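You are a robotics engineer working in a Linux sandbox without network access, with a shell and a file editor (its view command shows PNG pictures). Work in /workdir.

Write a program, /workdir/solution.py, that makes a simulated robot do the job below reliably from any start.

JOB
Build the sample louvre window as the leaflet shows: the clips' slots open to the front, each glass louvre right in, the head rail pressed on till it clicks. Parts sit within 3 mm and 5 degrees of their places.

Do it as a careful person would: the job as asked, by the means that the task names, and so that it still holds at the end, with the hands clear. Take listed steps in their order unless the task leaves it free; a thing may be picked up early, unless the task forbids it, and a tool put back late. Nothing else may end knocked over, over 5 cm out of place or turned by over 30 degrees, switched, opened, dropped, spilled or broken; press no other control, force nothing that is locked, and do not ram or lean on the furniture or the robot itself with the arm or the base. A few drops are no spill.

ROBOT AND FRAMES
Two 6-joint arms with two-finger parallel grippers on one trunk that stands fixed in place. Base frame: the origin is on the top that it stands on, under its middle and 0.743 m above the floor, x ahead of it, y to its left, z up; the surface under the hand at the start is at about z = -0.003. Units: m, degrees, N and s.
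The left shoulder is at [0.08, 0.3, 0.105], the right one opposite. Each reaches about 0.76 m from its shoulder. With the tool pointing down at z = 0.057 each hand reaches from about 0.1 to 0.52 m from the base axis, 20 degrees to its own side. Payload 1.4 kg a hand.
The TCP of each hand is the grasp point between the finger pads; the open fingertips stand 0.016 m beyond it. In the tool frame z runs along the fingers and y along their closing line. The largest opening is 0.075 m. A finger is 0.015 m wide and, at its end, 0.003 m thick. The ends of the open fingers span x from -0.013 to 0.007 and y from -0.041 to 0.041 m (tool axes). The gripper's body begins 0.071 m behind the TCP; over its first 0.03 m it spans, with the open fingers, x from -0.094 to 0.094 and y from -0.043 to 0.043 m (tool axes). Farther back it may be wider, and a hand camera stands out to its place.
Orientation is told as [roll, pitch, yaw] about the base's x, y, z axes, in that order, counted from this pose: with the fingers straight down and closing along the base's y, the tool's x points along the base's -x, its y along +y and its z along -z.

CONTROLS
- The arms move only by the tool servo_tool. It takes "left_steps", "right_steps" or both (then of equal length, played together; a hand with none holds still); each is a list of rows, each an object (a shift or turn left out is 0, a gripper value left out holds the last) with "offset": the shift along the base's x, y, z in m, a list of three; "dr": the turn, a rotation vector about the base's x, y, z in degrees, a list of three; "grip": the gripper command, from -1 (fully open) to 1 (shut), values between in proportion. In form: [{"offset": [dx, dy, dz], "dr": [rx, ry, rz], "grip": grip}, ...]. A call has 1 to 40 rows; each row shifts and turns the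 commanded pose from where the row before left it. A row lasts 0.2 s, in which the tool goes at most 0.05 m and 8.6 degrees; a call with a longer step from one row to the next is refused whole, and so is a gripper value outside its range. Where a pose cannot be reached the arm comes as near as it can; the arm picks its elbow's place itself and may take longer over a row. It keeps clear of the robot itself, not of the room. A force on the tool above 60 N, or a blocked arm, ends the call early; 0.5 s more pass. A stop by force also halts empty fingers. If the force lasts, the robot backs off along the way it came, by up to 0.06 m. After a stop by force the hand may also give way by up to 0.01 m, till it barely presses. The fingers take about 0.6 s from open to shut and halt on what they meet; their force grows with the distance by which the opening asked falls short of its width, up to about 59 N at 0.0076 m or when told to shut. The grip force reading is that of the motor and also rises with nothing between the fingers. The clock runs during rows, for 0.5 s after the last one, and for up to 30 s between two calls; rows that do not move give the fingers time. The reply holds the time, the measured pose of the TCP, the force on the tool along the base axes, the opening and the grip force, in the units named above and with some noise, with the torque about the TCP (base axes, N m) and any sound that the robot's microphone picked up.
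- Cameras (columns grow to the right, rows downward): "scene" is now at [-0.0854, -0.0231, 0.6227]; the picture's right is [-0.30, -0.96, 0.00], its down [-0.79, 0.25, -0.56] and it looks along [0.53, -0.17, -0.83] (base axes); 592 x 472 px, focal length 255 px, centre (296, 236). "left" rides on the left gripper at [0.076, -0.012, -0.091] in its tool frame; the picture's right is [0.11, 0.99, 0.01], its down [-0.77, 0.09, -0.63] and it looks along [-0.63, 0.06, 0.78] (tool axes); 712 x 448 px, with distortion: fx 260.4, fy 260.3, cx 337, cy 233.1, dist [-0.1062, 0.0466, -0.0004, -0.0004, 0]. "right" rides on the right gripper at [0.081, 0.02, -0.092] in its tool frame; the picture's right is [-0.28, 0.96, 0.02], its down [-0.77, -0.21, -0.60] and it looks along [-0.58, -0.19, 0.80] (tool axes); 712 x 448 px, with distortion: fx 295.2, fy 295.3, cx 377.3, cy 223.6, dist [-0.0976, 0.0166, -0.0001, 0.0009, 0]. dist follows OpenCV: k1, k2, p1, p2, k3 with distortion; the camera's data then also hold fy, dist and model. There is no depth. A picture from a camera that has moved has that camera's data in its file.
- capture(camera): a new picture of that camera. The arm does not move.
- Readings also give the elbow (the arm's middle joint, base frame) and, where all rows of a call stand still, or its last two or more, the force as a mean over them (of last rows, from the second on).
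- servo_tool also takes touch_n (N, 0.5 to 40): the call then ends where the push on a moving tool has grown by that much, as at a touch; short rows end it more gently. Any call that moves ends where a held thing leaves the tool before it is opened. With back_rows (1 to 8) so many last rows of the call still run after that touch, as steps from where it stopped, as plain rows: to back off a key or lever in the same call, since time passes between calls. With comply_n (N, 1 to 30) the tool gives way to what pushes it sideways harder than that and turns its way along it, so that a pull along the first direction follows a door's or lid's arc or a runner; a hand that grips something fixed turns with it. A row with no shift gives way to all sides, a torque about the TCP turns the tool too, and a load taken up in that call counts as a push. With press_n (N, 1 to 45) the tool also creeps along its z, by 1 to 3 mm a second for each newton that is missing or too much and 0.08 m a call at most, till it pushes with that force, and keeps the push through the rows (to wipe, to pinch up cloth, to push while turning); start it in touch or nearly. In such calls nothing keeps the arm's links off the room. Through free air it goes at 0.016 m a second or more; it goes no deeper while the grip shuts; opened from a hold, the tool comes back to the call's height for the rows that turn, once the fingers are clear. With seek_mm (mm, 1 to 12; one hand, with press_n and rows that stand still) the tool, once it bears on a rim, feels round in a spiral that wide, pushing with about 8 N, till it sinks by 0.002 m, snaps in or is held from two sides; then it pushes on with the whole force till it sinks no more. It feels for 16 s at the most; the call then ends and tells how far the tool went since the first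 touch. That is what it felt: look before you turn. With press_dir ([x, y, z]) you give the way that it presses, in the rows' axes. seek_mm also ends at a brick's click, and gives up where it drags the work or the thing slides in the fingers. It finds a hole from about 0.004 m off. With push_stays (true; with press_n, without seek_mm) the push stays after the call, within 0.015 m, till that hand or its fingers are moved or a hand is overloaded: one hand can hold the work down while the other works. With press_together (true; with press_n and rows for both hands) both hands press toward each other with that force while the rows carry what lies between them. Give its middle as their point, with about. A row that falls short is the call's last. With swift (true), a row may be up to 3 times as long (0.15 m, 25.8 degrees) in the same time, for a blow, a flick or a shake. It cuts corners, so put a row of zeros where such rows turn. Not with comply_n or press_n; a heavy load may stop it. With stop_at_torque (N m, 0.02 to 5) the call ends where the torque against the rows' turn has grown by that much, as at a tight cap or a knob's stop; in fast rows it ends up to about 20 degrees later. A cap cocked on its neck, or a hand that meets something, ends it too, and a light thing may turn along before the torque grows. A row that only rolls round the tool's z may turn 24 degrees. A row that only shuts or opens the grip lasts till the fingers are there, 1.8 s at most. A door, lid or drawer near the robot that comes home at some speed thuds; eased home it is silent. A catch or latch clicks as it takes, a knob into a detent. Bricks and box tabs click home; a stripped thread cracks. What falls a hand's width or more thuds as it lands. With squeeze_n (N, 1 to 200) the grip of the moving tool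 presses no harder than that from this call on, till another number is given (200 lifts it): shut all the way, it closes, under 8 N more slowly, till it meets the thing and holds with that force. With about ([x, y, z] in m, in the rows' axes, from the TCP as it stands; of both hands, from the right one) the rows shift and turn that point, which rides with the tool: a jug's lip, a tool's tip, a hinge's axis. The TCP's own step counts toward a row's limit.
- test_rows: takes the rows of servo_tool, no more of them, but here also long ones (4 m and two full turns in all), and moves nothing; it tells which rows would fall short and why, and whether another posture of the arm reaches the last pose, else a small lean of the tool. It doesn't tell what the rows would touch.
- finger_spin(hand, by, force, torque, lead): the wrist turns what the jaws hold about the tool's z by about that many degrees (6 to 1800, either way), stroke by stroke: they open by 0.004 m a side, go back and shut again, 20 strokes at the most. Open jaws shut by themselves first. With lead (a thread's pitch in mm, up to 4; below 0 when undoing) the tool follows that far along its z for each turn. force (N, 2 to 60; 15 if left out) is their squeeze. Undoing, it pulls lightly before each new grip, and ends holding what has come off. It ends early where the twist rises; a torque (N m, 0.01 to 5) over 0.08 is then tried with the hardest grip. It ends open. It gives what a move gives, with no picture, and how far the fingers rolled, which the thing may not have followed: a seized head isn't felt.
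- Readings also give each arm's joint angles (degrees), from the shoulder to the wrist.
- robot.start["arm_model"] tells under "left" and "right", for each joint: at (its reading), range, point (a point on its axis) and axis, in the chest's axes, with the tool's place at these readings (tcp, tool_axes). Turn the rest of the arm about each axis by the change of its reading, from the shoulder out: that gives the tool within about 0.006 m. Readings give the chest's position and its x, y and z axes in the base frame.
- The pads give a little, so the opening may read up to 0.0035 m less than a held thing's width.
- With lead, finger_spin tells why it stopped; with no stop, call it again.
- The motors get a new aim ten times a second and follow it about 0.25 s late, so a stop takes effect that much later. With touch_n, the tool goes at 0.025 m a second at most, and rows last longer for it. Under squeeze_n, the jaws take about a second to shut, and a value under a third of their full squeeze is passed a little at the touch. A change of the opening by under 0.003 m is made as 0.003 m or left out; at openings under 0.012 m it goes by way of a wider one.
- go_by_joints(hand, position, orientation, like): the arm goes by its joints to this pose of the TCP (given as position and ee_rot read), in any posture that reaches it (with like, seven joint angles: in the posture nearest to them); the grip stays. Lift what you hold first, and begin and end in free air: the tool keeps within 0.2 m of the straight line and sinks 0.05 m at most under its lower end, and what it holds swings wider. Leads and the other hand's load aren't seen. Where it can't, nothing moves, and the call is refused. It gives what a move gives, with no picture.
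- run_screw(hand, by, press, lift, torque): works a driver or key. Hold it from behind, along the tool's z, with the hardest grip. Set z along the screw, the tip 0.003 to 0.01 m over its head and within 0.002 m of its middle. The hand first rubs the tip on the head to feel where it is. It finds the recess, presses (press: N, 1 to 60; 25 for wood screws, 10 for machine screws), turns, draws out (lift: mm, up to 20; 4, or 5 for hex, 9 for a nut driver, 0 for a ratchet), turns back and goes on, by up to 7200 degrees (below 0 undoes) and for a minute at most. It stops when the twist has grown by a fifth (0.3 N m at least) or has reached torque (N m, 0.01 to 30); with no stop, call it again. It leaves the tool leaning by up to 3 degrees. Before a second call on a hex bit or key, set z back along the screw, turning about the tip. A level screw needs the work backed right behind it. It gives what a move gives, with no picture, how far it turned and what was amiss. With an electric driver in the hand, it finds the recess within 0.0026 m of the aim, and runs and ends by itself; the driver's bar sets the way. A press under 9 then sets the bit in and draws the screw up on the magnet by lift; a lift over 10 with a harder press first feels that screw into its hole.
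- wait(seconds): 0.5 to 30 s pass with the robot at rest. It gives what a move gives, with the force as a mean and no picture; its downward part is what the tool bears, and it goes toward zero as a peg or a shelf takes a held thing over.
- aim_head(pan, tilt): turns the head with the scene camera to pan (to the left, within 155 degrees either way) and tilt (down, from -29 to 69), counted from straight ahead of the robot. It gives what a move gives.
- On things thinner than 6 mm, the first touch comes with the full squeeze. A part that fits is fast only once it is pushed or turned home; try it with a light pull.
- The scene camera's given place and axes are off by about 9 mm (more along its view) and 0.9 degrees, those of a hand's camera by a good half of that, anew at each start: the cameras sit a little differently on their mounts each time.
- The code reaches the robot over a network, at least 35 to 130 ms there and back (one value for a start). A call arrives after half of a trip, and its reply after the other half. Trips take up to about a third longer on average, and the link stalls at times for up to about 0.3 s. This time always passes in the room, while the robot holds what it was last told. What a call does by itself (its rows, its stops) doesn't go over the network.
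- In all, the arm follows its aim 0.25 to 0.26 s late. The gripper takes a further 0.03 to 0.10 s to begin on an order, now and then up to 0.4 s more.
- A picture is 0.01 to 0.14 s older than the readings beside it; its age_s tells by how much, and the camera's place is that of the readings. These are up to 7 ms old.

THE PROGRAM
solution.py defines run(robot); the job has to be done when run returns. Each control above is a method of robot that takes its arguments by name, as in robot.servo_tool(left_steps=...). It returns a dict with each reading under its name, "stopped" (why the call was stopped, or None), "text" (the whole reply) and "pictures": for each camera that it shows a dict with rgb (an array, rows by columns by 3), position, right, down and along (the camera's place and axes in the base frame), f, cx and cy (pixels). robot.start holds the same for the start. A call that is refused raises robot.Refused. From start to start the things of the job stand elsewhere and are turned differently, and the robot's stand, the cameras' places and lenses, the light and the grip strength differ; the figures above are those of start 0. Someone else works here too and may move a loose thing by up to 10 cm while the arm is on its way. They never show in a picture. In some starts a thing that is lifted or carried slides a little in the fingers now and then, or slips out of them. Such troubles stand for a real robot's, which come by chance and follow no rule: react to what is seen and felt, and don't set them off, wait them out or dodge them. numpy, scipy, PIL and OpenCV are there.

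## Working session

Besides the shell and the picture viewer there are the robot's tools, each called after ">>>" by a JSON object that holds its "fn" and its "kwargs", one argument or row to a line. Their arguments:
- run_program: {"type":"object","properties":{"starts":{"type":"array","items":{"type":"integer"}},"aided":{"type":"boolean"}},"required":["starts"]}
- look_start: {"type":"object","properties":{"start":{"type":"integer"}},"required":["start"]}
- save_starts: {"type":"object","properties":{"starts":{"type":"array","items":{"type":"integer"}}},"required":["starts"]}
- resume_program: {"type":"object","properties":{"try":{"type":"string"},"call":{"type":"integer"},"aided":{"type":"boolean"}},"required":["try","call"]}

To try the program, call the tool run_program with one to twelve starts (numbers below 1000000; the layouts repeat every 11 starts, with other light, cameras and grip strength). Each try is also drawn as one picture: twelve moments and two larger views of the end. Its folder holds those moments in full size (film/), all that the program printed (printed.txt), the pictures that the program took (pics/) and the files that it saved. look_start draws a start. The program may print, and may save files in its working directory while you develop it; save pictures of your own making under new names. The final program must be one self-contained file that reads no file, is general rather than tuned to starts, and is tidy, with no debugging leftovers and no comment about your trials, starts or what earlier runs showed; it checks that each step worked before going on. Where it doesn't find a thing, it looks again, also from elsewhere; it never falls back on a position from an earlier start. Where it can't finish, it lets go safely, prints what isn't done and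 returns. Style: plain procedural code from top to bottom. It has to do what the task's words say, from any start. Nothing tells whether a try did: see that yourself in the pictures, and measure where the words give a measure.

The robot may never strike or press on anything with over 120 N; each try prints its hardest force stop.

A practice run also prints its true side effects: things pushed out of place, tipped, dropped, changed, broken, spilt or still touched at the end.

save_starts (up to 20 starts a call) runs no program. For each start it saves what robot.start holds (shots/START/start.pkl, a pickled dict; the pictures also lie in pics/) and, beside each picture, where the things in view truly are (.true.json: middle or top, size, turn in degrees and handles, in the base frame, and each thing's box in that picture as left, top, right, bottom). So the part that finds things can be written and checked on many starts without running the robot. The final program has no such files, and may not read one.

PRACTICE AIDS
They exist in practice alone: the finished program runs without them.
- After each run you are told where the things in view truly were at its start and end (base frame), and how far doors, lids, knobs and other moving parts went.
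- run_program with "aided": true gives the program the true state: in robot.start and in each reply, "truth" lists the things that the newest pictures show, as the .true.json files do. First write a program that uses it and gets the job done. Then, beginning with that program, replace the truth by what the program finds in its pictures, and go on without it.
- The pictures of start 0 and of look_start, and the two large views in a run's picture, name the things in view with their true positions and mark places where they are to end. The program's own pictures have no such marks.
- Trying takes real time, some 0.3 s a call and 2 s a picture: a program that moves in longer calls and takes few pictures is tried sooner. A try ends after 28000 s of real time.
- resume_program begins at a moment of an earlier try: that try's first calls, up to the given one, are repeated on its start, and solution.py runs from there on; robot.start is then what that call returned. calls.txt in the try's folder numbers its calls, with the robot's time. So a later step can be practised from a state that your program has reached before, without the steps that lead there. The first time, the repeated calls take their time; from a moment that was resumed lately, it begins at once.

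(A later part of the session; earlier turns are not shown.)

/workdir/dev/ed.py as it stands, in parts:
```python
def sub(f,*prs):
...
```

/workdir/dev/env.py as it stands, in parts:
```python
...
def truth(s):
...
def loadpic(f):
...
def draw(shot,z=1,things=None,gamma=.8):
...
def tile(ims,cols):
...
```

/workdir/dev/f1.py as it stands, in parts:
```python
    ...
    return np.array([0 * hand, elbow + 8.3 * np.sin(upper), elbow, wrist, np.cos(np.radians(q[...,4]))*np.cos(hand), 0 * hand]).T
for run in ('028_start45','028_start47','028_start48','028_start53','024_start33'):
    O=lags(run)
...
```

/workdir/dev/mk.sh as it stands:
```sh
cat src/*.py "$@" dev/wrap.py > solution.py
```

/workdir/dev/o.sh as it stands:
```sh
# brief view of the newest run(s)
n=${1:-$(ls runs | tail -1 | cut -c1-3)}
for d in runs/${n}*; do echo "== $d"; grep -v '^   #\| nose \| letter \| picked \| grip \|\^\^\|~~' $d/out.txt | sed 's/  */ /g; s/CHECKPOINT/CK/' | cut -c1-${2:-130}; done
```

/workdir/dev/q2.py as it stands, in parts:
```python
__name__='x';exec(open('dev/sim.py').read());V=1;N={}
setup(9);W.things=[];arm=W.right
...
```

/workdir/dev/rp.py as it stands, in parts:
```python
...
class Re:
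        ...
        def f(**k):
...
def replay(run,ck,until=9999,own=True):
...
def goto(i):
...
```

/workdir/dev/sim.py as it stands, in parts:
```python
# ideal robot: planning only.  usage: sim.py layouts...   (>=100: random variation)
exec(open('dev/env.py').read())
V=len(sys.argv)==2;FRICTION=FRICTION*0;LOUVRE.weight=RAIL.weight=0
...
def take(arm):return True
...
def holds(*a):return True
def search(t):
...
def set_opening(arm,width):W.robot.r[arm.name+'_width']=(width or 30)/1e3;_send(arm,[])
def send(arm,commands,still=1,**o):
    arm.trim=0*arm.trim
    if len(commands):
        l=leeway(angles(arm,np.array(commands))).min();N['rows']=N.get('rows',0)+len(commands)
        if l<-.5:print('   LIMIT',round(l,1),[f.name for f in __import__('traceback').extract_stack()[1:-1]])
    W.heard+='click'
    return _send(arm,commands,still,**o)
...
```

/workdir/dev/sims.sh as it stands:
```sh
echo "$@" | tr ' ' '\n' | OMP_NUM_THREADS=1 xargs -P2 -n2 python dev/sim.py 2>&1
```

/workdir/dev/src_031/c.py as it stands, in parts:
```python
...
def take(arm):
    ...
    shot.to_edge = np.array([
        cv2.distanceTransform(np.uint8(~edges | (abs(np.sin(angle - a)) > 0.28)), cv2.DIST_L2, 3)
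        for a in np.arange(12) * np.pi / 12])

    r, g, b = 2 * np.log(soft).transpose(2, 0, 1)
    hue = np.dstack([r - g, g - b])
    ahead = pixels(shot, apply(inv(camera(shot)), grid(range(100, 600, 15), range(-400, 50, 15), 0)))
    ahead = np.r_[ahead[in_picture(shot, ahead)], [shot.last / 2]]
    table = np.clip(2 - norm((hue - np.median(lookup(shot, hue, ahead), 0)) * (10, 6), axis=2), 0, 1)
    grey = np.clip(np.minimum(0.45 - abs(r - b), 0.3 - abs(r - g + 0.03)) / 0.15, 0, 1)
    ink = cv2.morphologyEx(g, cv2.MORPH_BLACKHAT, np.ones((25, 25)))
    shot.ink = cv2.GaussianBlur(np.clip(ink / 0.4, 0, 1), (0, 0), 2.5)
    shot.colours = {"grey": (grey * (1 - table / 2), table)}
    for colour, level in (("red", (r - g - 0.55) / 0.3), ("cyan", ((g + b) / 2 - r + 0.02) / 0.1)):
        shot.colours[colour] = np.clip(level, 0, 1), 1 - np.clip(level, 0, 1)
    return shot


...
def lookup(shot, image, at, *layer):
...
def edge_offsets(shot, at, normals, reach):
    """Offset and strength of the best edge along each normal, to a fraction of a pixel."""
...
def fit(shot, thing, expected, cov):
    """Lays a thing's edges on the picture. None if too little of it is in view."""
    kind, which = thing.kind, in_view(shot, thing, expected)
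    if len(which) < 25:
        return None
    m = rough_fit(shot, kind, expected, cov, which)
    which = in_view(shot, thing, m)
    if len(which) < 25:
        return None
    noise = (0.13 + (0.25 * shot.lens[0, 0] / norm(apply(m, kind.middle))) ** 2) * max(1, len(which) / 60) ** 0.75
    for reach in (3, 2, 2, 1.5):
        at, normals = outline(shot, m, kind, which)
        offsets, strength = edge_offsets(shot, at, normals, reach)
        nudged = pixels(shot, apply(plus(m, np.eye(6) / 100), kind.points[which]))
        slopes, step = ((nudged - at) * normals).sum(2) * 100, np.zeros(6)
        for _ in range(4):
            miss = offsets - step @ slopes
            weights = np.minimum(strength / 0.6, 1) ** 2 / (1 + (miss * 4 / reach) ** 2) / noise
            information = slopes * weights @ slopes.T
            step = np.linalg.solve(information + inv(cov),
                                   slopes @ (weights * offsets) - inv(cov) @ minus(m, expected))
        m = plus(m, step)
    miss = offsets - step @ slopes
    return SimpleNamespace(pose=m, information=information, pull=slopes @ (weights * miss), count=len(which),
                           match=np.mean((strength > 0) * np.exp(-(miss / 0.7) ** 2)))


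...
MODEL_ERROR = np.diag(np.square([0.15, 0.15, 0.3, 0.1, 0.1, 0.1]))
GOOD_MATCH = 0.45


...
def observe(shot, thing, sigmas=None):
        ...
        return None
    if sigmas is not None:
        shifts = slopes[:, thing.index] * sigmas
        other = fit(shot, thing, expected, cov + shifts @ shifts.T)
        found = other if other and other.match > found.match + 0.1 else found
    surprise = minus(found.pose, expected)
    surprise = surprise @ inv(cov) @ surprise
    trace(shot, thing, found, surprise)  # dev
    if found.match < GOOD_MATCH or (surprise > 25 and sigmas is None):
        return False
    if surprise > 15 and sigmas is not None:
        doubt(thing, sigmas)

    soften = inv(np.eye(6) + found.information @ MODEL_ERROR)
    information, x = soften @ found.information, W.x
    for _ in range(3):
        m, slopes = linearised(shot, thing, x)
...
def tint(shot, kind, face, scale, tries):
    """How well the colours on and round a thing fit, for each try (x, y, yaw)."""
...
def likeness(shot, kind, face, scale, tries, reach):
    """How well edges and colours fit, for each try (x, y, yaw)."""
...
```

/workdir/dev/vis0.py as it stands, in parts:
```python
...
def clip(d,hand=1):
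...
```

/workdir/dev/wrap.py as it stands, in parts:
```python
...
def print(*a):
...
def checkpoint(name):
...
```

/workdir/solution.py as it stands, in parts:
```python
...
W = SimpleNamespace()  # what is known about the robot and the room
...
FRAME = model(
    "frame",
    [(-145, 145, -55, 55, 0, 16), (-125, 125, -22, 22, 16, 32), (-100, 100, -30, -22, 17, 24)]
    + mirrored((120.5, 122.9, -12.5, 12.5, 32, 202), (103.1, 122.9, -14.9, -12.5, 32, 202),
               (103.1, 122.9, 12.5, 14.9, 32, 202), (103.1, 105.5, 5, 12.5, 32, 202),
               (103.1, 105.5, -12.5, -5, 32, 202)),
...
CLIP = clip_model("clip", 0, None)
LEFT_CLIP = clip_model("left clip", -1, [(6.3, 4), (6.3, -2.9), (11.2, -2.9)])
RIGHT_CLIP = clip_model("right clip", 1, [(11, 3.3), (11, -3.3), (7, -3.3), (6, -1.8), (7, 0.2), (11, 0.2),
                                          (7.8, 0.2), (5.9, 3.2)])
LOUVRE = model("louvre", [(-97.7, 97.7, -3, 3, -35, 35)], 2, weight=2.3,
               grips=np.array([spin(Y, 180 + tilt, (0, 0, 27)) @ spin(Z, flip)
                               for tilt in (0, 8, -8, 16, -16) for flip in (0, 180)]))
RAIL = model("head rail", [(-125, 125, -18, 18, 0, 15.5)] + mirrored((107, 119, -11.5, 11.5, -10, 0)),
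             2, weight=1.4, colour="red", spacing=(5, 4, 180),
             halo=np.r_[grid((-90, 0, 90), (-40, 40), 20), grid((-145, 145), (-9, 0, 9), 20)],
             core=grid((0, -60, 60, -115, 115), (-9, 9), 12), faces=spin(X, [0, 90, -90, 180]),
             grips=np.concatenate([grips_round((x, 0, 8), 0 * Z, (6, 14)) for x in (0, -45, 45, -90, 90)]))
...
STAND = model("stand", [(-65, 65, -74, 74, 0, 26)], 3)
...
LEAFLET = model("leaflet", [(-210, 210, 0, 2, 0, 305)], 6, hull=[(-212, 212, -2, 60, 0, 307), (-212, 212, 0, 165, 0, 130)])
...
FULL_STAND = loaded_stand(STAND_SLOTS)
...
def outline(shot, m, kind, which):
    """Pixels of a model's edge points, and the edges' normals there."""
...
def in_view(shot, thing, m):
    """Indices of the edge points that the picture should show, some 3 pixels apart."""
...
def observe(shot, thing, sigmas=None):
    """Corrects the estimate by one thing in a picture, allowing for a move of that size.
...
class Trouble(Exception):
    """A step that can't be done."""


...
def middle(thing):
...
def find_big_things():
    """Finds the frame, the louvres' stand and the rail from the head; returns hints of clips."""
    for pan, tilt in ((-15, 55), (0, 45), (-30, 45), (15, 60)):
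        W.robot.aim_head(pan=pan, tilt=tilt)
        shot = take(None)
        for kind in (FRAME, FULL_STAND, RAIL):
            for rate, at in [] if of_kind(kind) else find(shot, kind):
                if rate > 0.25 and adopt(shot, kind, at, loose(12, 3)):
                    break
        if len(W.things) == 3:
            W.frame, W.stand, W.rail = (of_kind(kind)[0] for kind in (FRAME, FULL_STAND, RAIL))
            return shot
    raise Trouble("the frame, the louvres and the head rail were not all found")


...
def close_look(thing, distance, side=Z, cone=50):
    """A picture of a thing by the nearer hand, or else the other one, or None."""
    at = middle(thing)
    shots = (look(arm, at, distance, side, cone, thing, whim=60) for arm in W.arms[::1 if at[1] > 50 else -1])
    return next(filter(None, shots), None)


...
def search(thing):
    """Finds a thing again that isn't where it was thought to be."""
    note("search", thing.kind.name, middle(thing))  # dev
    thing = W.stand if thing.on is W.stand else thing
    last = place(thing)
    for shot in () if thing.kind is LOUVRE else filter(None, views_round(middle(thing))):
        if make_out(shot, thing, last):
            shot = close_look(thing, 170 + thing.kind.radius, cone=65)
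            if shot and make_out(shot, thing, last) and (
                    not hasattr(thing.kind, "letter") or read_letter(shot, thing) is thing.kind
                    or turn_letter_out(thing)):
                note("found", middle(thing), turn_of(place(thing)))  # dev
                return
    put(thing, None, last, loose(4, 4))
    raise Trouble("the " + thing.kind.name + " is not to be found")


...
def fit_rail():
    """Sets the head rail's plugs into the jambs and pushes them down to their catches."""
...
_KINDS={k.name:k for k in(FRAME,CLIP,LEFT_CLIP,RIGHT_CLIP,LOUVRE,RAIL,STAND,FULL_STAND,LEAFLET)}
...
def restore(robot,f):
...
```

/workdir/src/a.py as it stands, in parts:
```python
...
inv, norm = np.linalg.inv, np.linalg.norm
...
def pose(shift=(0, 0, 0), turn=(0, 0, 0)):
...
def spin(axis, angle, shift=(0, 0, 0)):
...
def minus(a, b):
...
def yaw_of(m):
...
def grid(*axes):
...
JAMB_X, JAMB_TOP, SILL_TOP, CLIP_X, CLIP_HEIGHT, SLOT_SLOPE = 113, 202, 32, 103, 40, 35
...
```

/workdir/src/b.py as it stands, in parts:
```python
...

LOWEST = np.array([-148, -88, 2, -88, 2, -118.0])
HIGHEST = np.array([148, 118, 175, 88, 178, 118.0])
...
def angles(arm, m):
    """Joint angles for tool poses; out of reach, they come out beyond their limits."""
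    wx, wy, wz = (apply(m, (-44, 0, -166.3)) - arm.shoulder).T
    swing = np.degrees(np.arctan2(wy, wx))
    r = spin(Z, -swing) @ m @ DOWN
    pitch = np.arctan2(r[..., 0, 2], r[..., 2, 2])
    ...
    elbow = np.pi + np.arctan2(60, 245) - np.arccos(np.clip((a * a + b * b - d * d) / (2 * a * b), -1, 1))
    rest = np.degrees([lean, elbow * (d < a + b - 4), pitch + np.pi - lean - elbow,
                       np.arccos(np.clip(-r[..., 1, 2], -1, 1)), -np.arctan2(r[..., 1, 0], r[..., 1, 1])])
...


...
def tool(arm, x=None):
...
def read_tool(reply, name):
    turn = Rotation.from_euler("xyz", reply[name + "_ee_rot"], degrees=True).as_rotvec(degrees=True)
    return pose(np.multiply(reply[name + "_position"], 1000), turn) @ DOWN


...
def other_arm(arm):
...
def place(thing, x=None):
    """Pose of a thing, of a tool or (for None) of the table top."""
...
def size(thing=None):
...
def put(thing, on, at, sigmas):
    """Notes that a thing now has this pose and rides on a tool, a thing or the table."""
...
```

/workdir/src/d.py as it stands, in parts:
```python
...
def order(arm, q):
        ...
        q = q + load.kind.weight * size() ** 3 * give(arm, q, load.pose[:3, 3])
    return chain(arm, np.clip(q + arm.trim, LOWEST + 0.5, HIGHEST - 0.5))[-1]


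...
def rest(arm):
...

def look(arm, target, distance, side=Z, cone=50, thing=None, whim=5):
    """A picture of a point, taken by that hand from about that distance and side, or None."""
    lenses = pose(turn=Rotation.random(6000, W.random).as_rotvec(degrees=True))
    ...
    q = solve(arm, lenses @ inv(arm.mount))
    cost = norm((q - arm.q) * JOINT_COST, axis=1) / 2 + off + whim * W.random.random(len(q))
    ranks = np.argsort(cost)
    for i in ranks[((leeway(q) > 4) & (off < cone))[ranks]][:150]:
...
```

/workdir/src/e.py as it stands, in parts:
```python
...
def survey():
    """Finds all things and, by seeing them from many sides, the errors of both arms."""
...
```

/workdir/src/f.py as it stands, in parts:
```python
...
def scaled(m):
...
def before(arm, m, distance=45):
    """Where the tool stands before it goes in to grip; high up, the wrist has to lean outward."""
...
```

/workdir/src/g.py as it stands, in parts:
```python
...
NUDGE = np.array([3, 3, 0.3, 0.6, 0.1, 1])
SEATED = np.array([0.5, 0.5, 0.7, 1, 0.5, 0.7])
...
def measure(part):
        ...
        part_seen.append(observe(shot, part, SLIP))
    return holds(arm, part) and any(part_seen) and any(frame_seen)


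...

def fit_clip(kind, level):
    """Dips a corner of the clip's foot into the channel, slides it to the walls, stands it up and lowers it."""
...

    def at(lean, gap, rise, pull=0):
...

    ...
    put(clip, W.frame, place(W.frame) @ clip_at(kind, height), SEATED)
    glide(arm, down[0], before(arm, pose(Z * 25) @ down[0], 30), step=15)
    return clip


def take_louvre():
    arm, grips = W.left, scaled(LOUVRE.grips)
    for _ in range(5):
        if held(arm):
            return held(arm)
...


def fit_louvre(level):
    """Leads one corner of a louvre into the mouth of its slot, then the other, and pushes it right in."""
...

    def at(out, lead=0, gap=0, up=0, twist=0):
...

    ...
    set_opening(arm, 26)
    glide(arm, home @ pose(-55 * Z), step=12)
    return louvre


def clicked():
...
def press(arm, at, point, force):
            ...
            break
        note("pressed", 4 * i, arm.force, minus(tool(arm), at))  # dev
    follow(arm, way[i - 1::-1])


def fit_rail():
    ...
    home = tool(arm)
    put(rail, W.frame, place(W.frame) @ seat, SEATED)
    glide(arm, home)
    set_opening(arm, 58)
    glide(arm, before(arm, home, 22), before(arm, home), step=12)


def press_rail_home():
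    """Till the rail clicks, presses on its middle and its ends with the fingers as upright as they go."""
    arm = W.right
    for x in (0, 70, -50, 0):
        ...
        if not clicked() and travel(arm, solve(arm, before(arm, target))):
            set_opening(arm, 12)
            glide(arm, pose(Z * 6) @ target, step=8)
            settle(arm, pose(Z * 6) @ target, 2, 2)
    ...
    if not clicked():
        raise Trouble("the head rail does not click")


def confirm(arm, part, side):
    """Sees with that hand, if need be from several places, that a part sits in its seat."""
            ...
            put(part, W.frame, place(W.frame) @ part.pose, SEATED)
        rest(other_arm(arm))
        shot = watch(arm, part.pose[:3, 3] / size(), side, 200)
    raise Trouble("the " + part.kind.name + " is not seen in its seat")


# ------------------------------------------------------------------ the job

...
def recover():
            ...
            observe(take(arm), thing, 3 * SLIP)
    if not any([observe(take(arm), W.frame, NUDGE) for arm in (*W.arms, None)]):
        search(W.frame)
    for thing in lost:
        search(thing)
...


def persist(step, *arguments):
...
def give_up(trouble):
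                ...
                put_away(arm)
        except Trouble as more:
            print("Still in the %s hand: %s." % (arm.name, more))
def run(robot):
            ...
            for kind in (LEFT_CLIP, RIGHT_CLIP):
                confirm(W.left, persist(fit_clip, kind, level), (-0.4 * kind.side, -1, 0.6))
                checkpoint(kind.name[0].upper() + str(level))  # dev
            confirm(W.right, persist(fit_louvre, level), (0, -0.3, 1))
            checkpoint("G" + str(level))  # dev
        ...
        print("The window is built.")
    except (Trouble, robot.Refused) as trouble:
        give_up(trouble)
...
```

```bash
cd /workdir && sed -n '/found/,/CHECKPOINT/p' runs/033_start45/out.txt | sed 's/  */ /g' | cut -c1-100 | tr '\n' ';'; echo; python dev/lg.py 033_start45 35 50; python dev/mont.py dev/a.png 2 1 1 $(python dev/lg.py 033_start45 p 37 38)
```

```text
 @18 found [ 604.15 -214.7 13.14] [ 0. 0. 64.47]; #21 r head ra92 m0.69 n144 s1; @23 picked head rail 32.9 [-0.47 -0.35 1.88 0.02 -0.22 -0.12]; #25 r head ra92 m0.60 n109 s6; @25 grip [-2.63 1.12 -3.21 -0.88 -1.22 -1.06]; #29 r head ra92 m0.65 n103 s0; #30 l frame80 m0.70 n221 s0; #30 l head ra92 m0.40 n217 s7; #33 r head ra92 m0.65 n106 s0; #34 l frame80 m0.67 n181 s0; #34 l head ra92 m0.49 n257 s6; @35 nearest [-0.18 -0.13 -0.56 0.03 -0.1 0.11]; #37 r head ra92 m0.65 n110 s0; #38 l frame80 m0.81 n91 s0; #38 l head ra92 m0.52 n256 s2; @38 proud head rail [ 3.29 -0.45 -7.47 -0.32 -0.99 -0.12]; @39 pressed 4 [-3. -1.5 1.7] [-0.32 -0.18 -1.51 -0.09 0.16 0.04]; @40 pressed 8 [-3.2 -0.5 5.3] [-0.59 -0.19 -2.07 -0.11 0.29 0. ]; @41 pressed 12 [-2.9 -1.1 8.7] [-1.82 -0.3 -4.09 -0.34 0.86 0.13]; @45 CHECKPOINT rail;
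35 r 2 388 -166 221 | 2 -44 19 | F 0 0 0 w 32.9 
36 r 17 390 -165 209 | 1 -45 18 | F 1 0 1 w 32.9 
37 cap r
38 cap l
39 r 3 390 -166 207 | 1 -45 18 | F -3 -2 2 w 32.9 
40 r 3 390 -166 206 | 1 -44 18 | F -3 0 5 w 32.9 
41 r 3 388 -165 204 | 1 -44 19 | F -3 -1 9 w 32.9 
42 r 4 392 -166 209 | 2 -45 18 | F 0 -1 -3 w 32.9 
43 r 2 391 -167 207 | 1 -44 18 | F 0 -1 -1 w 32.9 
44 r 1 391 -167 207 | 1 -44 18 | F -1 0 -2 w 58.0 
45 r 7 369 -175 253 | 2 -45 18 | F 0 -1 -3 w 58.0 
46 r 13 370 -174 272 | 1 -29 21 | F -2 0 -4 w 58.0 
47 r 1 370 -175 271 | 1 -29 21 | F -3 0 -4 w 12.0 
48 r 7 379 -170 222 | 0 -18 21 | F -1 0 -1 w 12.0 
49 r 3 382 -169 223 | 0 -18 21 | F -2 0 -2 w 12.0 
50 r 3 383 -168 224 | 0 -18 21 | F -2 -1 -1 w 12.0 
```

View /workdir/dev/a.png

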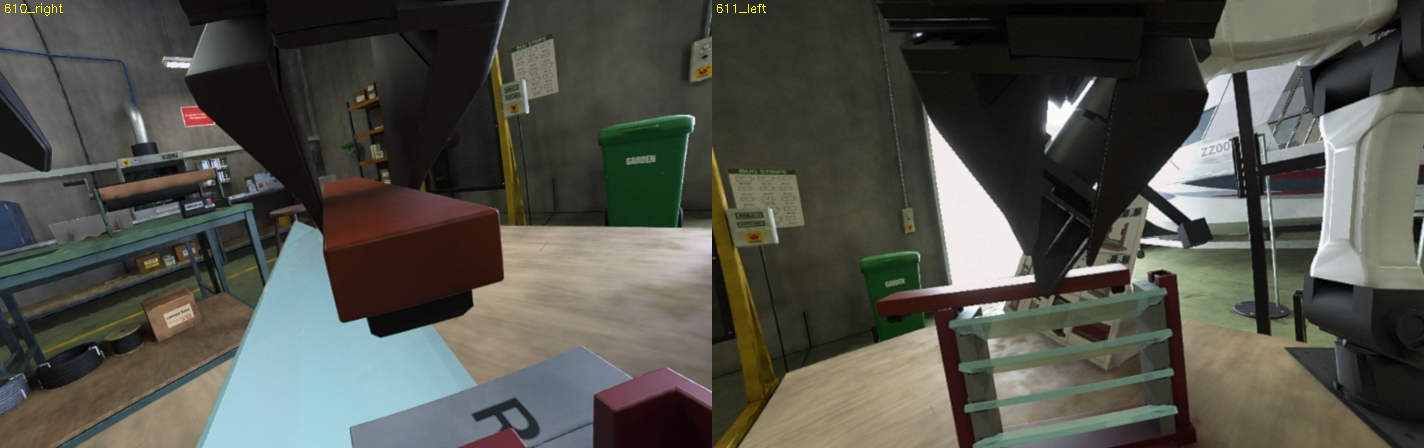

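```bash
cd /workdir && cat >> dev/rp.py <<'E'
def resumed(run,ck,until=9999,own=True):
    "replay a resumed run; ck = path of the checkpoint it began from"
    if own:exec(open(f'runs/{run}/solution.py').read().split('# ---- dev wrapper')[0],globals());_KINDS.update({k.name:k for k in(FRAME,CLIP,LEFT_CLIP,RIGHT_CLIP,LOUVRE,RAIL,STAND,FULL_STAND,LEAFLET)})
    R=Re(run,0);R.until=until;restore(R,'runs/'+ck)
def show(calls,z=1):
    "draw the fit in observe() at these calls"
    ims={}
    def trace(shot,t,f,su):
        i=len(W.robot.log)-1
        if i in calls:
            im=ims.setdefault(i,draw(shot,z,[]))
            for u in outline(shot,f.pose,t.kind,in_view(shot,t,f.pose))[0]:cv2.circle(im,tuple(np.round((u+.5)*z-.5).astype(int).tolist()),1,(0,255,255),-1)
    globals()['trace']=trace;return ims
E
cat > /tmp/r.py <<'E'
exec(open('dev/rp.py').read())
resumed('033_start45','028_start45/ck_G3.pkl',26);ims=show((16,18,21,25))
try:fit_rail()
except End:pass
tile([i[::-1,::-1] for i in ims.values()],2)
E
python /tmp/r.py >/dev/null
```

```text
(no output)
```

View /workdir/dev/a.png

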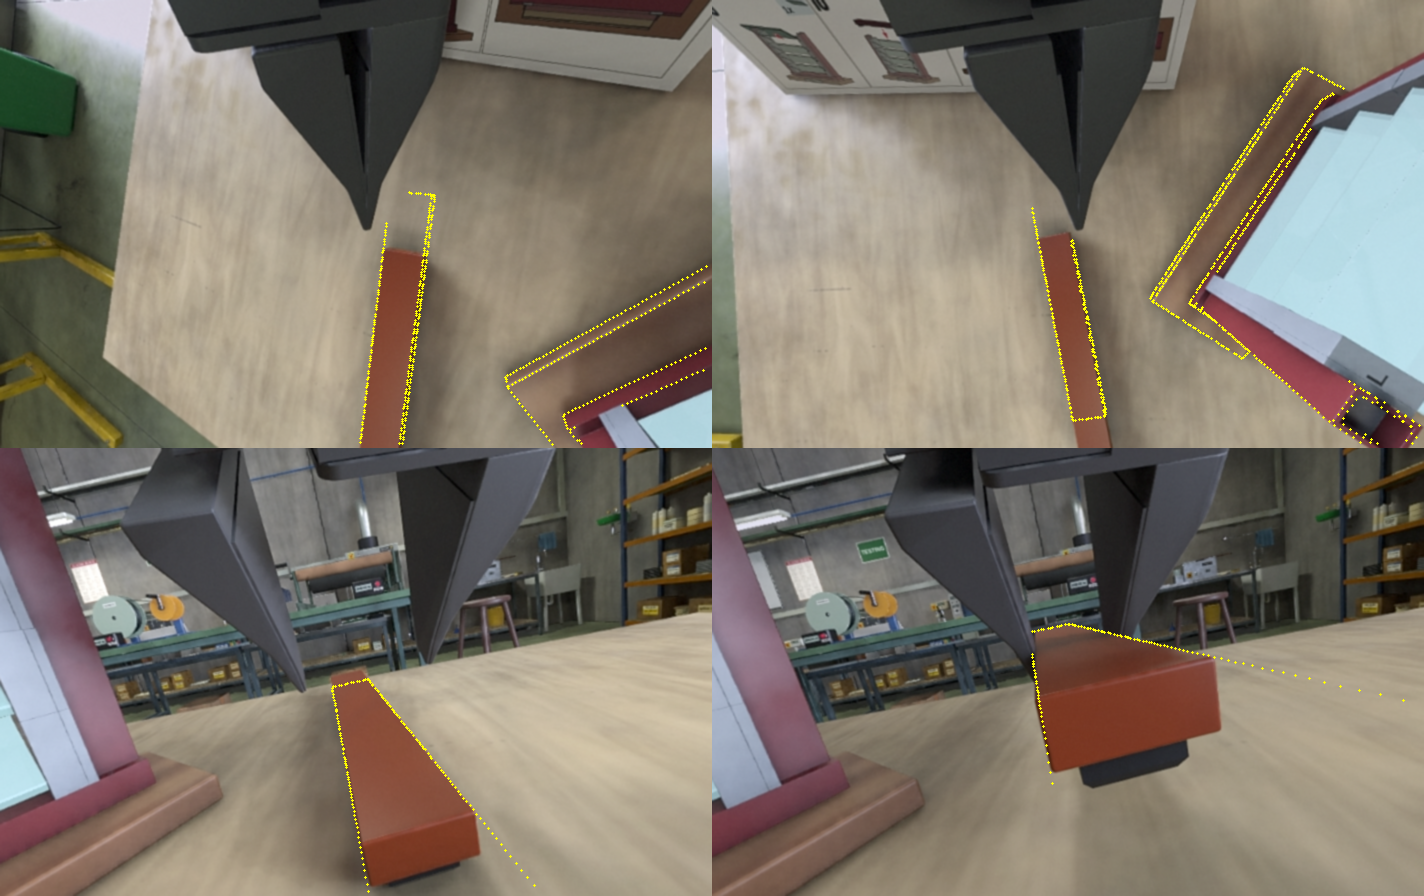

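```bash
cd /workdir && cat > /tmp/r.py <<'E'
exec(open('dev/rp.py').read())
resumed('033_start45','028_start45/ck_G3.pkl',40)
_f=find
def find(shot,kind,face=np.eye(4),*a,**k):
    r=_f(shot,kind,face,*a,**k)
    if kind is RAIL and r:print(len(W.robot.log)-1,[(round(x[0],2),*x[1][:3,3].round().astype(int).tolist(),round(yaw_of(x[1]))) for x in r])
    return r
def note(*a):pass
def trace(shot,t,f,su):
    if t.kind.name not in('head rail','louvre'):return
    w=in_view(shot,t,f.pose);at,n=outline(shot,f.pose,t.kind,w);o,s=edge_offsets(shot,at,n,1.5);h=(s>0)*np.exp(-(o/.7)**2);B=t.kind.directions[w,0]==0
    print(len(W.robot.log)-1,shot.arm.name[0] if shot.arm else 's',t.kind.name[0],'%.2f'%f.match,B.sum(),'%.2f'%(h[B].sum()/max(B.sum(),1)),end='; ')
try:fit_rail()
except End:pass
print()
for r in('028_start48','028_start47'):
    replay(r,None,60)
    try:survey()
    except End:pass
    print()
    replay(r,'R0');fit_louvre(0);print()
replay('028_start48','G3')
try:fit_rail()
except Exception as e:print(repr(e))
E
python /tmp/r.py | sed 's/np.float..//g'
```

```text
3 r h 0.81 31 0.68; 11 [((0.09), 655, -79, 11, 152)]
11 [((0.06), 657, -96, 18, 33)]
11 [((0.07), 662, -74, 18, 83)]
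11 [((0.06), 690, -92, 16, 58), ((0.04), 671, -118, 16, 27)]
12 [((0.24), 588, -256, 11, 64), ((0.22), 630, -168, 11, 64)]
12 [((0.15), 600, -228, 18, 64), ((0.12), 681, -173, 18, 152)]
12 [((0.15), 635, -190, 18, 64), ((0.14), 601, -241, 18, 65)]
12 [((0.17), 701, -165, 16, 145), ((0.12), 622, -241, 16, 73)]
14 [((0.15), 596, -233, 11, 64)]
14 [((0.05), 597, -229, 18, 50)]
14 [((0.04), 616, -248, 18, 60)]
14 [((0.07), 603, -237, 16, 53)]
16 [((0.28), 603, -219, 11, 64), ((0.22), 582, -263, 11, 64)]
16 [((0.12), 605, -212, 18, 64), ((0.08), 563, -255, 18, 64)]
16 [((0.1), 615, -224, 18, 64), ((0.09), 591, -279, 18, 77)]
16 [((0.18), 594, -241, 16, 64), ((0.17), 583, -267, 16, 65)]
16 r h 0.66 11 0.00; 18 [((0.31), 602, -217, 11, 65), ((0.24), 585, -253, 11, 64)]
18 [((0.16), 584, -219, 18, 65), ((0.13), 557, -256, 18, 55)]
18 [((0.15), 602, -216, 18, 65), ((0.11), 582, -257, 18, 65)]
18 [((0.25), 602, -222, 16, 64), ((0.18), 579, -271, 16, 64)]
18 r h 0.72 16 0.12; 21 r h 0.69 15 0.18; 25 r h 0.60 13 0.88; 29 r h 0.65 13 0.84; 30 l h 0.40 55 0.20; 33 r h 0.65 13 0.78; 34 l h 0.49 51 0.20; 37 r h 0.65 14 0.84; 38 l h 0.52 28 0.20; 
6 s h 0.87 21 0.74; 8 l h 0.82 30 0.65; 10 l h 0.86 15 0.88; 12 l h 0.78 47 0.62; 14 l h 0.83 20 0.76; 16 l h 0.82 13 0.75; 27 r h 0.77 44 0.61; 29 r h 0.81 23 0.76; 34 r h 0.79 39 0.70; 36 r h 0.80 19 0.75; 39 r h 0.77 21 0.70; 
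115 l l 0.59 27 0.90; 120 l l 0.89 0 0.00; 126 l l 0.83 0 0.00; 127 r l 0.72 1 0.87; 129 l l 0.88 0 0.00; 130 r l 0.75 1 1.00; 136 l l 0.86 1 0.96; 137 r l 0.87 9 0.96; 139 l l 0.88 0 0.00; 140 r l 0.94 11 0.96; 
6 s h 0.76 26 0.73; 8 l h 0.56 57 0.63; 10 l h 0.52 39 0.76; 12 l h 0.73 30 0.73; 14 l h 0.57 41 0.61; 16 l h 0.69 36 0.76; 22 l h 0.78 28 0.77; 27 r h 0.61 41 0.55; 29 r h 0.78 27 0.62; 31 r h 0.80 24 0.67; 33 r h 0.70 37 0.64; 36 r h 0.71 47 0.62; 38 r h 0.78 41 0.61; 44 r h 0.30 52 0.58; 
162 l l 0.88 2 0.52; 167 l l 0.87 0 0.00; 173 l l 0.78 0 0.00; 174 r l 0.82 63 0.87; 176 l l 0.71 0 0.00; 177 r l 0.75 65 0.89; 183 l l 0.59 0 0.00; 184 r l 0.72 44 0.92; 186 l l 0.80 0 0.00; 187 r l 0.77 15 0.92; 
513 r h 0.90 50 0.82; 524 r h 0.70 41 0.84; 527 r h 0.69 20 0.26; 533 r h 0.88 16 0.95; 538 r h 0.82 16 0.64; 539 l h 0.74 68 0.43; 541 r h 0.82 15 0.66; 542 l h 0.79 49 0.55; 546 r h 0.88 17 0.91; 547 l h 0.90 25 0.72; 
```

```bash
cd /workdir && cat > /tmp/r.py <<'E'
exec(open('dev/rp.py').read())
resumed('033_start45','028_start45/ck_G3.pkl',40)
ims=[]
for i in(12,16,18):
    s=goto(i);observe(s,W.frame);print(np.round([r[0] for r in find(s,RAIL)],2))
    T=np.array([(604+d*.43,-214.7+d*.9,64.5) for d in range(-20,70,10)])
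    print(tint(s,RAIL,np.eye(4),size(),T),likeness(s,RAIL,np.eye(4),size(),T,4))
    ims+=[cv2.resize(np.uint8(np.dstack([s.to_edge.min(0)==0,s.to_edge.min(0)==0,s.colours['red'][0]])*255),None,fx=.7,fy=.7,interpolation=cv2.INTER_AREA)[::-1,::-1]]
tile(ims,3)
E
python /tmp/r.py
```

```text
[0.25 0.2 ]
[0.14 0.16 0.27 0.27 0.21 0.15 0.18 0.25 0.26] [0.1  0.11 0.11 0.12 0.11 0.1  0.1  0.11 0.12]
[0.26 0.22]
[0.14 0.27 0.25 0.22 0.19 0.17 0.3  0.28 0.26] [0.2  0.27 0.26 0.26 0.24 0.23 0.31 0.28 0.25]
[0.31 0.23]
[0.18 0.24 0.23 0.2  0.21 0.19 0.25 0.22 0.21] [0.27 0.33 0.34 0.32 0.32 0.31 0.37 0.34 0.32]
```

View /workdir/dev/a.png

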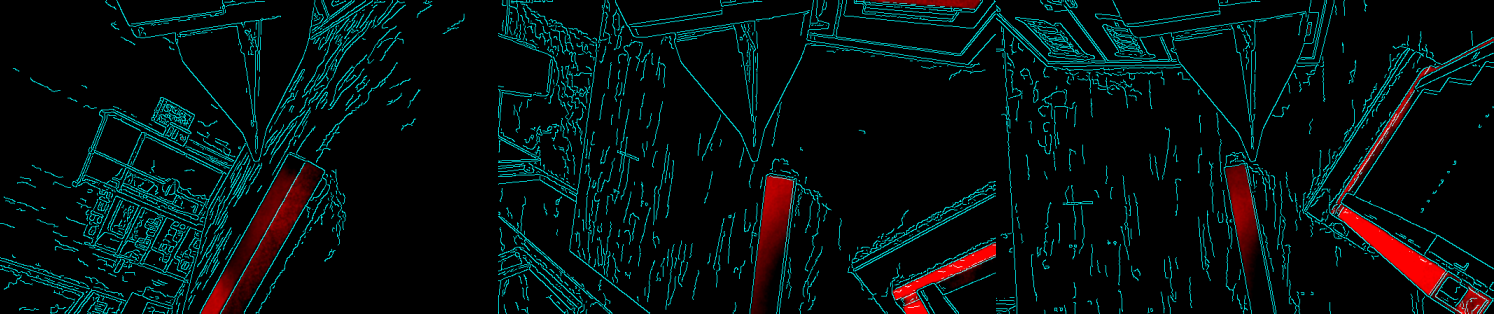

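```bash
cd /workdir && cat > /tmp/r.py <<'E'
import re,glob,numpy as np,collections,cv2
D=collections.defaultdict(list)
for f in glob.glob('runs/028*/out.txt')+glob.glob('runs/024*/out.txt'):
    t=open(f).read();t=t[t.find('CHECKPOINT frame')+1:t.find('CHECKPOINT G3')]
    for a,k,m,n in re.findall(r'#\d+ (\w) (\D+)\d+ m(\S+) n(\d+)',t):D[a,k].append(float(m))
for k,v in sorted(D.items()):print(k,len(v),np.percentile(v,(0,2,5,10,25,50)).round(2))
exec(open('dev/env.py').read())
R=[]
for s in sorted(int(d.split('/')[1]) for d in glob.glob('shots/*')):
    p=loadpic(glob.glob(f'shots/{s}/pics/*scene.png')[0]);t=np.log(cv2.GaussianBlur(p['rgb']+np.float32(8),(0,0),.8));h=t[...,0]-t[...,1]
    def px(P):
        d=(np.array(P)-p['position']);z=d@p['along'];return h[np.clip((d@p['down']/z*p['f']+p['cy']).astype(int),0,h.shape[0]-1),np.clip((d@p['right']/z*p['f']+p['cx']).astype(int),0,h.shape[1]-1)]
    r=[x for x in truth(s) if 'rail' in x['name']]
    if r:R.append((np.median(px(grid(range(100,600,15),range(-400,50,15),0)/1e3)),px(r[0]['centre'])))
print(*['%.2f/%.2f'%x for x in sorted(R)])
E
python /tmp/r.py
```

```text
('l', 'frame') 211 [0.42 0.45 0.47 0.49 0.53 0.61]
('l', 'left cl') 68 [0.5  0.52 0.52 0.54 0.58 0.65]
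('l', 'louvre') 107 [0.59 0.62 0.65 0.7  0.8  0.83]
('l', 'right c') 64 [0.45 0.46 0.47 0.5  0.58 0.65]
('r', 'frame') 196 [0.42 0.46 0.49 0.51 0.58 0.67]
('r', 'left cl') 124 [0.5  0.58 0.61 0.63 0.68 0.73]
('r', 'louvre') 91 [0.52 0.54 0.6  0.64 0.71 0.76]
('r', 'right c') 132 [0.17 0.51 0.53 0.54 0.59 0.65]
('s', 'frame') 3 [0.67 0.67 0.67 0.67 0.67 0.67]
-0.02/0.64 0.02/0.36 0.03/0.81 0.05/0.92 0.06/0.28 0.07/0.12 0.07/0.61 0.07/0.70 0.07/0.83 0.08/0.11 0.09/0.71 0.09/0.88 0.09/0.75 0.10/0.87 0.10/0.52 0.11/0.16 0.11/0.77 0.12/0.94 0.15/0.69 0.16/0.91 0.16/0.65 0.17/0.96 0.18/0.17 0.18/1.00 0.19/1.03 0.20/0.93 0.21/0.65 0.21/0.70 0.21/1.00 0.22/0.77 0.32/0.92
```

```bash
cd /workdir && cat > /tmp/e.py <<'E'
exec(open('dev/ed.py').read())
sub('c','''    table = np.clip(2 - norm((hue - np.median(lookup(shot, hue, ahead), 0)) * (10, 6), axis=2), 0, 1)
''','''    hue -= np.median(lookup(shot, hue, ahead), 0)
    table = np.clip(2 - norm(hue * (10, 6), axis=2), 0, 1)
''','''(("red", (r - g - 0.55) / 0.3), ("cyan", ((g + b) / 2 - r + 0.02) / 0.1)):''',
'''(("red", np.clip(hue[..., 0] - 0.25, r - g - 0.6, r - g - 0.3) / 0.25),
                          ("cyan", ((g + b) / 2 - r + 0.02) / 0.1)):''',
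'''    return SimpleNamespace(pose=m, information=information, pull=slopes @ (weights * miss), count=len(which),
                           match=np.mean((strength > 0) * np.exp(-(miss / 0.7) ** 2)))''',
'''    hits = (strength > 0) * np.exp(-(miss / 0.7) ** 2)
    ends = hits[kind.directions[which, 0] == 0]  # the long edges alone would also match a shifted thing
    return SimpleNamespace(pose=m, information=information, pull=slopes @ (weights * miss), count=len(which),
                           match=min(hits.mean(), 0.1 + 1.2 * ends.mean() if len(ends) > 9 else 1))''',
'GOOD_MATCH = 0.45\n','',
'''    if found.match < GOOD_MATCH or (surprise > 25 and sigmas is None):''',
'''    if found.match < (0.45 if surprise > 15 or sigmas is None else 0.38) or (surprise > 25 and sigmas is None):''')
sub('d','''thing=None, whim=5):
    """A picture of a point, taken by that hand from about that distance and side, or None."""''','''thing=None, whim=5, across=0 * X):
    """A picture of a point, taken by that hand from about that distance and side, or None."""''',
'''+ off + whim * W.random.random(len(q))
    ranks = np.argsort(cost)''','''+ off + whim * W.random.random(len(q))
    ranks = np.argsort(cost + 150 * abs(lenses[:, :3, 1] @ across))''')
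sub('e','''    """A step that can't be done."""
''','''    """A step that has failed and may be tried again."""


class Lost(Exception):
    """A thing that is nowhere to be seen."""
''','raise Trouble("the " + thing.kind.name + " is not to be found")','raise Lost("the " + thing.kind.name + " is not to be found")',
'raise Trouble("the frame, the louvres','raise Lost("the frame, the louvres',
'''    at = middle(thing)
    shots = (look(arm, at, distance, side, cone, thing, whim=60) for arm in W.arms[::1 if at[1] > 50 else -1])''',
'''    at, across = middle(thing), place(thing)[:3, 0] * (thing.kind.radius > 60)
    shots = (look(arm, at, distance, side, cone, thing, 60, across) for arm in W.arms[::1 if at[1] > 50 else -1])''')
sub('g','return holds(arm, part) and any(part_seen) and any(frame_seen)','return holds(arm, part) and any(part_seen) and part_seen[1] is not False and any(frame_seen)',
'''step=15)
    return clip
''','''step=15)
    confirm(W.left, clip, (-0.4 * kind.side, -1, 0.6))
''','''step=12)
    return louvre
''','''step=12)
    confirm(W.right, louvre, (0, -0.3, 1))
''','''    put(rail, W.frame, place(W.frame) @ seat, SEATED)
''','''    put(rail, W.frame, place(W.frame) @ seat @ pose(Z * (0 if clicked() else 1.5)), SEATED)
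''','''before(arm, home), step=12)
''','''before(arm, home), step=12)
    confirm(W.left, rail, (0, -1, 0.3))
''','''            set_opening(arm, 12)
''','''            if observe(take(arm), W.rail, SEATED) is False:
                raise Trouble("the frame is out of place")
            set_opening(arm, 12)
''','''        raise Trouble("the head rail does not click")
''','''        raise Trouble("the head rail does not click")
    put(W.rail, W.frame, place(W.frame) @ scaled(spin(Z, 180, Z * JAMB_TOP)), SEATED)
    confirm(W.left, W.rail, (0, -1, 0.3))
''','''    raise Trouble("the " + part.kind.name + " is not seen in its seat")''','''    search(part)
    raise Trouble("the " + part.kind.name + " did not stay in its seat")''',
'confirm(W.left, persist(fit_clip, kind, level), (-0.4 * kind.side, -1, 0.6))','persist(fit_clip, kind, level)',
'confirm(W.right, persist(fit_louvre, level), (0, -0.3, 1))','persist(fit_louvre, level)',
'''        press_rail_home()
        confirm(W.left, W.rail, (0, -1, 0.3))
''','''        persist(press_rail_home)
''','except (Trouble, robot.Refused)','except (Trouble, Lost, robot.Refused)','except Trouble as more','except (Trouble, Lost) as more',
'''        note("pressed", 4 * i, arm.force, minus(tool(arm), at))  # dev
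''','''    note("pressed", 4 * i, arm.force, minus(tool(arm), at))  # dev
''')
# move confirm before its users
import re
s=open('src/g.py').read();a=s.index('def confirm');b=s.index('# ------------------------------------------------------------------ the job')
c=s[a:b];s=s[:a]+s[b:];s=s.replace('def fit_clip',c+'def fit_clip');open('src/g.py','w').write(s)
sub('g','''    for _ in range(5):
        if shot and observe(shot, W.frame, NUDGE) and''','''    for attempt in range(7):
        if shot and observe(shot, W.frame, NUDGE) and''','''        rest(other_arm(arm))
        shot = watch''','''        rest(other_arm(arm))
        if attempt == 2:
            find_frame()
        shot = watch''','''    if not any([observe(take(arm), W.frame, NUDGE) for arm in (*W.arms, None)]):
        search(W.frame)
''','''    find_frame()
''','''def confirm(''','''def find_frame():
    if not any([observe(take(arm), W.frame, NUDGE) for arm in (*W.arms, None)]):
        search(W.frame)


def confirm(''')
E
python /tmp/e.py; cat > dev/t5.py <<'E'


def run(robot):
    restore(robot,'/workdir/runs/028_start45/ck_G3.pkl')
    persist(fit_rail)
    checkpoint('rail')
    press_rail_home()
    rest(W.right)
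E
sh dev/mk.sh dev/t5.py; sh dev/sims.sh 0
```

```text
   way [ 379.88 -170.76] -155.0 -158.0 0
   drag 25
   shift right clip 92 right [ 69.   -81.    16.88] [120.  60.] 0.0
   shift left clip 98 right [ 120.   -133.     16.88] [120.  60.] -80.00000000000003
   shift right clip 116 right [165.   -47.    16.88] [140.  20.] 80.0
   shift left clip 86 right [ 518.   -406.     16.88] [ 460. -340.] 180.0
   shift right clip 104 right [ 395.   -431.     16.88] [ 400. -440.] -19.999999999999993
   LIMIT -2.0 ['job', 'fit_rail', 'fetch', 'pick', 'approach', 'approach', 'glide', 'follow']
   pressed 4 [ 0.2 -0.5  0. ] [ 0.  0.  0.  0. -0.  0.]
0 ok {'rows': 2333, 'drag': 1, 'level': 4, 'shift': 5} 13 s
```

>>> {"fn": "resume_program", "kwargs": {
  "try": "028_start45",
  "call": 519
}}

```text
start 45: the program ran to its end; ended at 1103 s after 50 calls; force stops 0; side effects: none; picture: runs/034_start45/film.png
truly, at the start (base frame, m): louvre frame middle [0.349, -0.213, 0.093], turned 141.0 degrees; left blade clip middle [0.62, -0.27, 0.017], turned 45.0 degrees; right blade clip middle [0.699, -0.33, 0.017], turned -64.0 degrees; glass louvre middle [0.239, 0.205, 0.039], turned 141.0 degrees; left blade clip middle [0.352, 0.044, 0.017], turned -70.0 degrees; right blade clip middle [0.211, 0.011, 0.017], turned 125.0 degrees; glass louvre middle [0.217, 0.177, 0.039], turned 141.0 degrees; left blade clip middle [0.541, -0.288, 0.017], turned -176.0 degrees; right blade clip middle [0.205, -0.112, 0.017], turned 156.0 degrees; glass louvre middle [0.195, 0.15, 0.039], turned 141.0 degrees; left blade clip middle [0.105, -0.019, 0.017], turned 157.0 degrees; right blade clip middle [0.627, -0.396, 0.017], turned 139.0 degrees; glass louvre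 middle [0.173, 0.122, 0.039], turned 141.0 degrees; head rail middle [0.737, -0.149, 0.01], turned -73.0 degrees; blade stand middle [0.206, 0.163, 0.011], turned 141.0 degrees; leaflet middle [0.493, -0.552, 0.142], turned 141.0 degrees
truly, at the end (base frame, m): louvre frame middle [0.387, -0.171, 0.093], turned -159.0 degrees; left blade clip middle [0.476, -0.136, 0.158], turned -159.0 degrees; right blade clip middle [0.297, -0.206, 0.158], turned -158.0 degrees; glass louvre middle [0.383, -0.158, 0.089], turned -159.0 degrees; left blade clip middle [0.476, -0.136, 0.084], turned -159.0 degrees; right blade clip middle [0.297, -0.206, 0.121], turned -159.0 degrees; glass louvre middle [0.382, -0.158, 0.052], turned -159.0 degrees; left blade clip middle [0.476, -0.136, 0.047], turned -159.0 degrees; right blade clip middle [0.298, -0.206, 0.084], turned -159.0 degrees; glass louvre middle [0.381, -0.158, 0.126], turned -159.0 degrees; left blade clip middle [0.476, -0.136, 0.121], turned -158.0 degrees; right blade clip middle [0.297, -0.206, 0.047], turned -159.0 degrees; glass louvre middle [0.382, -0.158, 0.163], turned -159.0 degrees; head rail middle [0.387, -0.171, 0.19], turned -159.0 degrees; blade stand middle [0.206, 0.163, 0.011], turned 141.0 degrees; leaflet middle [0.493, -0.553, 0.142], turned 141.0 degrees
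```

```bash
cd /workdir && sh dev/o.sh "" 150
```

```text
== runs/034_start45
 @0 rake head rail False [ 739.67 -145.5 13.17] 14 [-89.61 -20.69 21.45] [ 0.28 72.16 36.01 7.2 79.21 54.88]
 @9 search head rail [ 625.61 -171.45 13.12]
 @10 cands []
 @11 cands []
 @13 cands [1.12 1.04]
 @15 cands [1.16 0.71]
 @15 found [ 625.9 -175.12 13.16] [ 0.02 -0.02 65.11]
 @33 nearest [-0.37 -0.2 -1.11 0.16 0.05 -0.23]
 @36 proud head rail [ 0.33 -1.2 -4.92 -0.29 -0.94 0.04]
 !! 38 ['snap']
 @38 pressed 12 [-0.7 -0.1 7.5] [-0.25 -0.8 -3.24 -0.45 0.49 -0.02]
 @43 seated head rail [ 0.1 -0.65 1.02 -0.84 -0.05 0.22]
 @44 CK rail
 @48 seated head rail [-0.09 -0.82 1.09 -0.45 -0.07 0.17]
cpu 18 real 133 calls 51
```

```bash
cd /workdir && cat > /tmp/e.py <<'E'
exec(open('dev/ed.py').read())
sub('b','[-148, -88, 2, -88','[-148, -88, 26, -88','elbow * (d < a + b - 4), pitch','elbow, pitch')
sub('d','np.clip(q + arm.trim, LOWEST + 0.5, HIGHEST - 0.5)','np.minimum(q + arm.trim, HIGHEST - 0.5)')
sub('dev/sim.py','if l<-.5:','if l<-4:')
E
python /tmp/e.py; sed -i 's/028_start45/028_start48/' dev/t5.py; sh dev/mk.sh dev/t5.py
```

```text
(no output)
```

>>> {"fn": "resume_program", "kwargs": {
  "try": "028_start48",
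  "call": 510
}}

```text
start 48: the program ran to its end; ended at 1082 s after 70 calls; force stops 0; side effects: none; picture: runs/035_start48/film.png
truly, at the start (base frame, m): louvre frame middle [0.426, -0.136, 0.106], turned -148.0 degrees; left blade clip middle [0.116, -0.092, 0.02], turned -83.0 degrees; right blade clip middle [0.424, -0.289, 0.02], turned 97.0 degrees; glass louvre middle [0.33, 0.216, 0.045], turned 124.0 degrees; left blade clip middle [0.198, 0.036, 0.02], turned -73.0 degrees; right blade clip middle [0.489, -0.412, 0.02], turned -38.0 degrees; glass louvre middle [0.297, 0.193, 0.045], turned 124.0 degrees; left blade clip middle [0.238, -0.051, 0.02], turned -46.0 degrees; right blade clip middle [0.584, -0.377, 0.02], turned -58.0 degrees; glass louvre middle [0.264, 0.17, 0.045], turned 124.0 degrees; left blade clip middle [0.366, -0.002, 0.02], turned 127.0 degrees; right blade clip middle [0.544, -0.475, 0.02], turned -73.0 degrees; glass louvre middle [0.23, 0.147, 0.045], turned 124.0 degrees; head rail middle [0.661, -0.315, 0.012], turned 97.0 degrees; blade stand middle [0.28, 0.181, 0.013], turned 124.0 degrees; leaflet middle [0.378, -0.553, 0.131], turned 125.0 degrees
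truly, at the end (base frame, m): louvre frame middle [0.364, -0.136, 0.106], turned -150.0 degrees; left blade clip middle [0.459, -0.081, 0.097], turned -150.0 degrees; right blade clip middle [0.269, -0.191, 0.054], turned -150.0 degrees; glass louvre middle [0.357, -0.122, 0.06], turned -150.0 degrees; left blade clip middle [0.459, -0.081, 0.054], turned -150.0 degrees; right blade clip middle [0.27, -0.191, 0.096], turned -150.0 degrees; glass louvre middle [0.356, -0.123, 0.102], turned -150.0 degrees; left blade clip middle [0.459, -0.081, 0.139], turned -150.0 degrees; right blade clip middle [0.27, -0.191, 0.181], turned -151.0 degrees; glass louvre middle [0.357, -0.122, 0.145], turned -150.0 degrees; left blade clip middle [0.459, -0.082, 0.181], turned -148.0 degrees; right blade clip middle [0.269, -0.191, 0.139], turned -150.0 degrees; glass louvre middle [0.356, -0.123, 0.187], turned -150.0 degrees; head rail middle [0.364, -0.136, 0.217], turned -150.0 degrees; blade stand middle [0.28, 0.181, 0.013], turned 124.0 degrees; leaflet middle [0.378, -0.553, 0.131], turned 125.0 degrees
```

```bash
cd /workdir && sh dev/o.sh "" 150
```

```text
== runs/035_start48
 @0 rake head rail False [ 663.29 -317.31 14.32] 14 [ 96.62 -25.74 29.16] [ 5.92 61.75 36.18 49.12 95.72 64.61]
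 @10 search head rail [ 549.76 -344.37 14.34]
 @11 cands []
 @12 cands [0.93]
 @14 cands [0.9]
 @14 found [ 562.85 -345.93 14.47] [ -0.01 0.01 139.52]
 @30 nearest [ 0.77 0.45 -0.79 -0.38 -0.14 0.25]
 @33 proud head rail [ 0.2 -1.6 -5.05 -0.23 -1.14 0.04]
 @36 pressed 12 [-2.7 3.2 9.6] [-1.98 -1.04 -3.99 -0.61 1.02 0.09]
 @44 seated head rail [ 0.01 -0.37 0.84 0.03 0.01 -0.01]
 @45 CK rail
 !! 59 ['snap']
 @59 pressed 40 [-2.6 -3.7 33.3] [-1.73 0.21 -8.06 -0.4 1.52 0.01]
 @68 seated head rail [ 0.07 -0.36 1.81 -0.43 0.09 0.18]
cpu 9 real 151 calls 71
```

```bash
cd /workdir && sh dev/mk.sh dev/t0.py; sh dev/sims.sh 0 2 5 7 9 10; cat > dev/s.py <<'E'
# one-paragraph summary of each try of a run
import sys,glob,re,numpy as np
n=sys.argv[1] if len(sys.argv)>1 else sorted(glob.glob('runs/*'))[-1][5:8]
for d in sorted(glob.glob(f'runs/{n}*')):
    o=[]
    for l in open(d+'/out.txt').read().split('\n'):
        w=l.split()
        if not w or w[0][0]=='#':continue
        if w[0][0]=='@':
            k=w[1]
            if k=='CHECKPOINT':o.append(w[2]+w[0])
            elif k=='nearest':o.append('.')
            elif k in('shift','rake','drag'):o.append(k[0])
            elif k in('search','found'):o.append(k[0].upper()+w[2][0]*(k=='search')+w[0])
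            elif k=='pressed':o.append('p'+w[2])
        elif '^^' not in l and '~~' not in l:o.append('<'+' '.join(w)[:110]+'>')
    print(d[5:],' '.join(o)[:1800])
E
```

```text
   LIMIT -4.3 ['job', 'fit_rail', 'fetch', 'pick', 'approach', 'approach', 'glide', 'follow']
0 ok {'rows': 2328, 'drag': 1, 'level': 4, 'shift': 5} 13 s
5 ok {'rows': 2479, 'drag': 1, 'shift': 8, 'level': 4} 21 s
2 ok {'rows': 2219, 'drag': 1, 'shift': 5, 'level': 4} 13 s
7 ok {'rows': 2364, 'shift': 8, 'drag': 1, 'level': 4} 18 s
9 ok {'rows': 2380, 'shift': 6, 'drag': 1, 'level': 4, 'rake': 1} 25 s
10 ok {'rows': 2882, 'shift': 12, 'drag': 2, 'level': 4, 'rake': 2} 30 s
```

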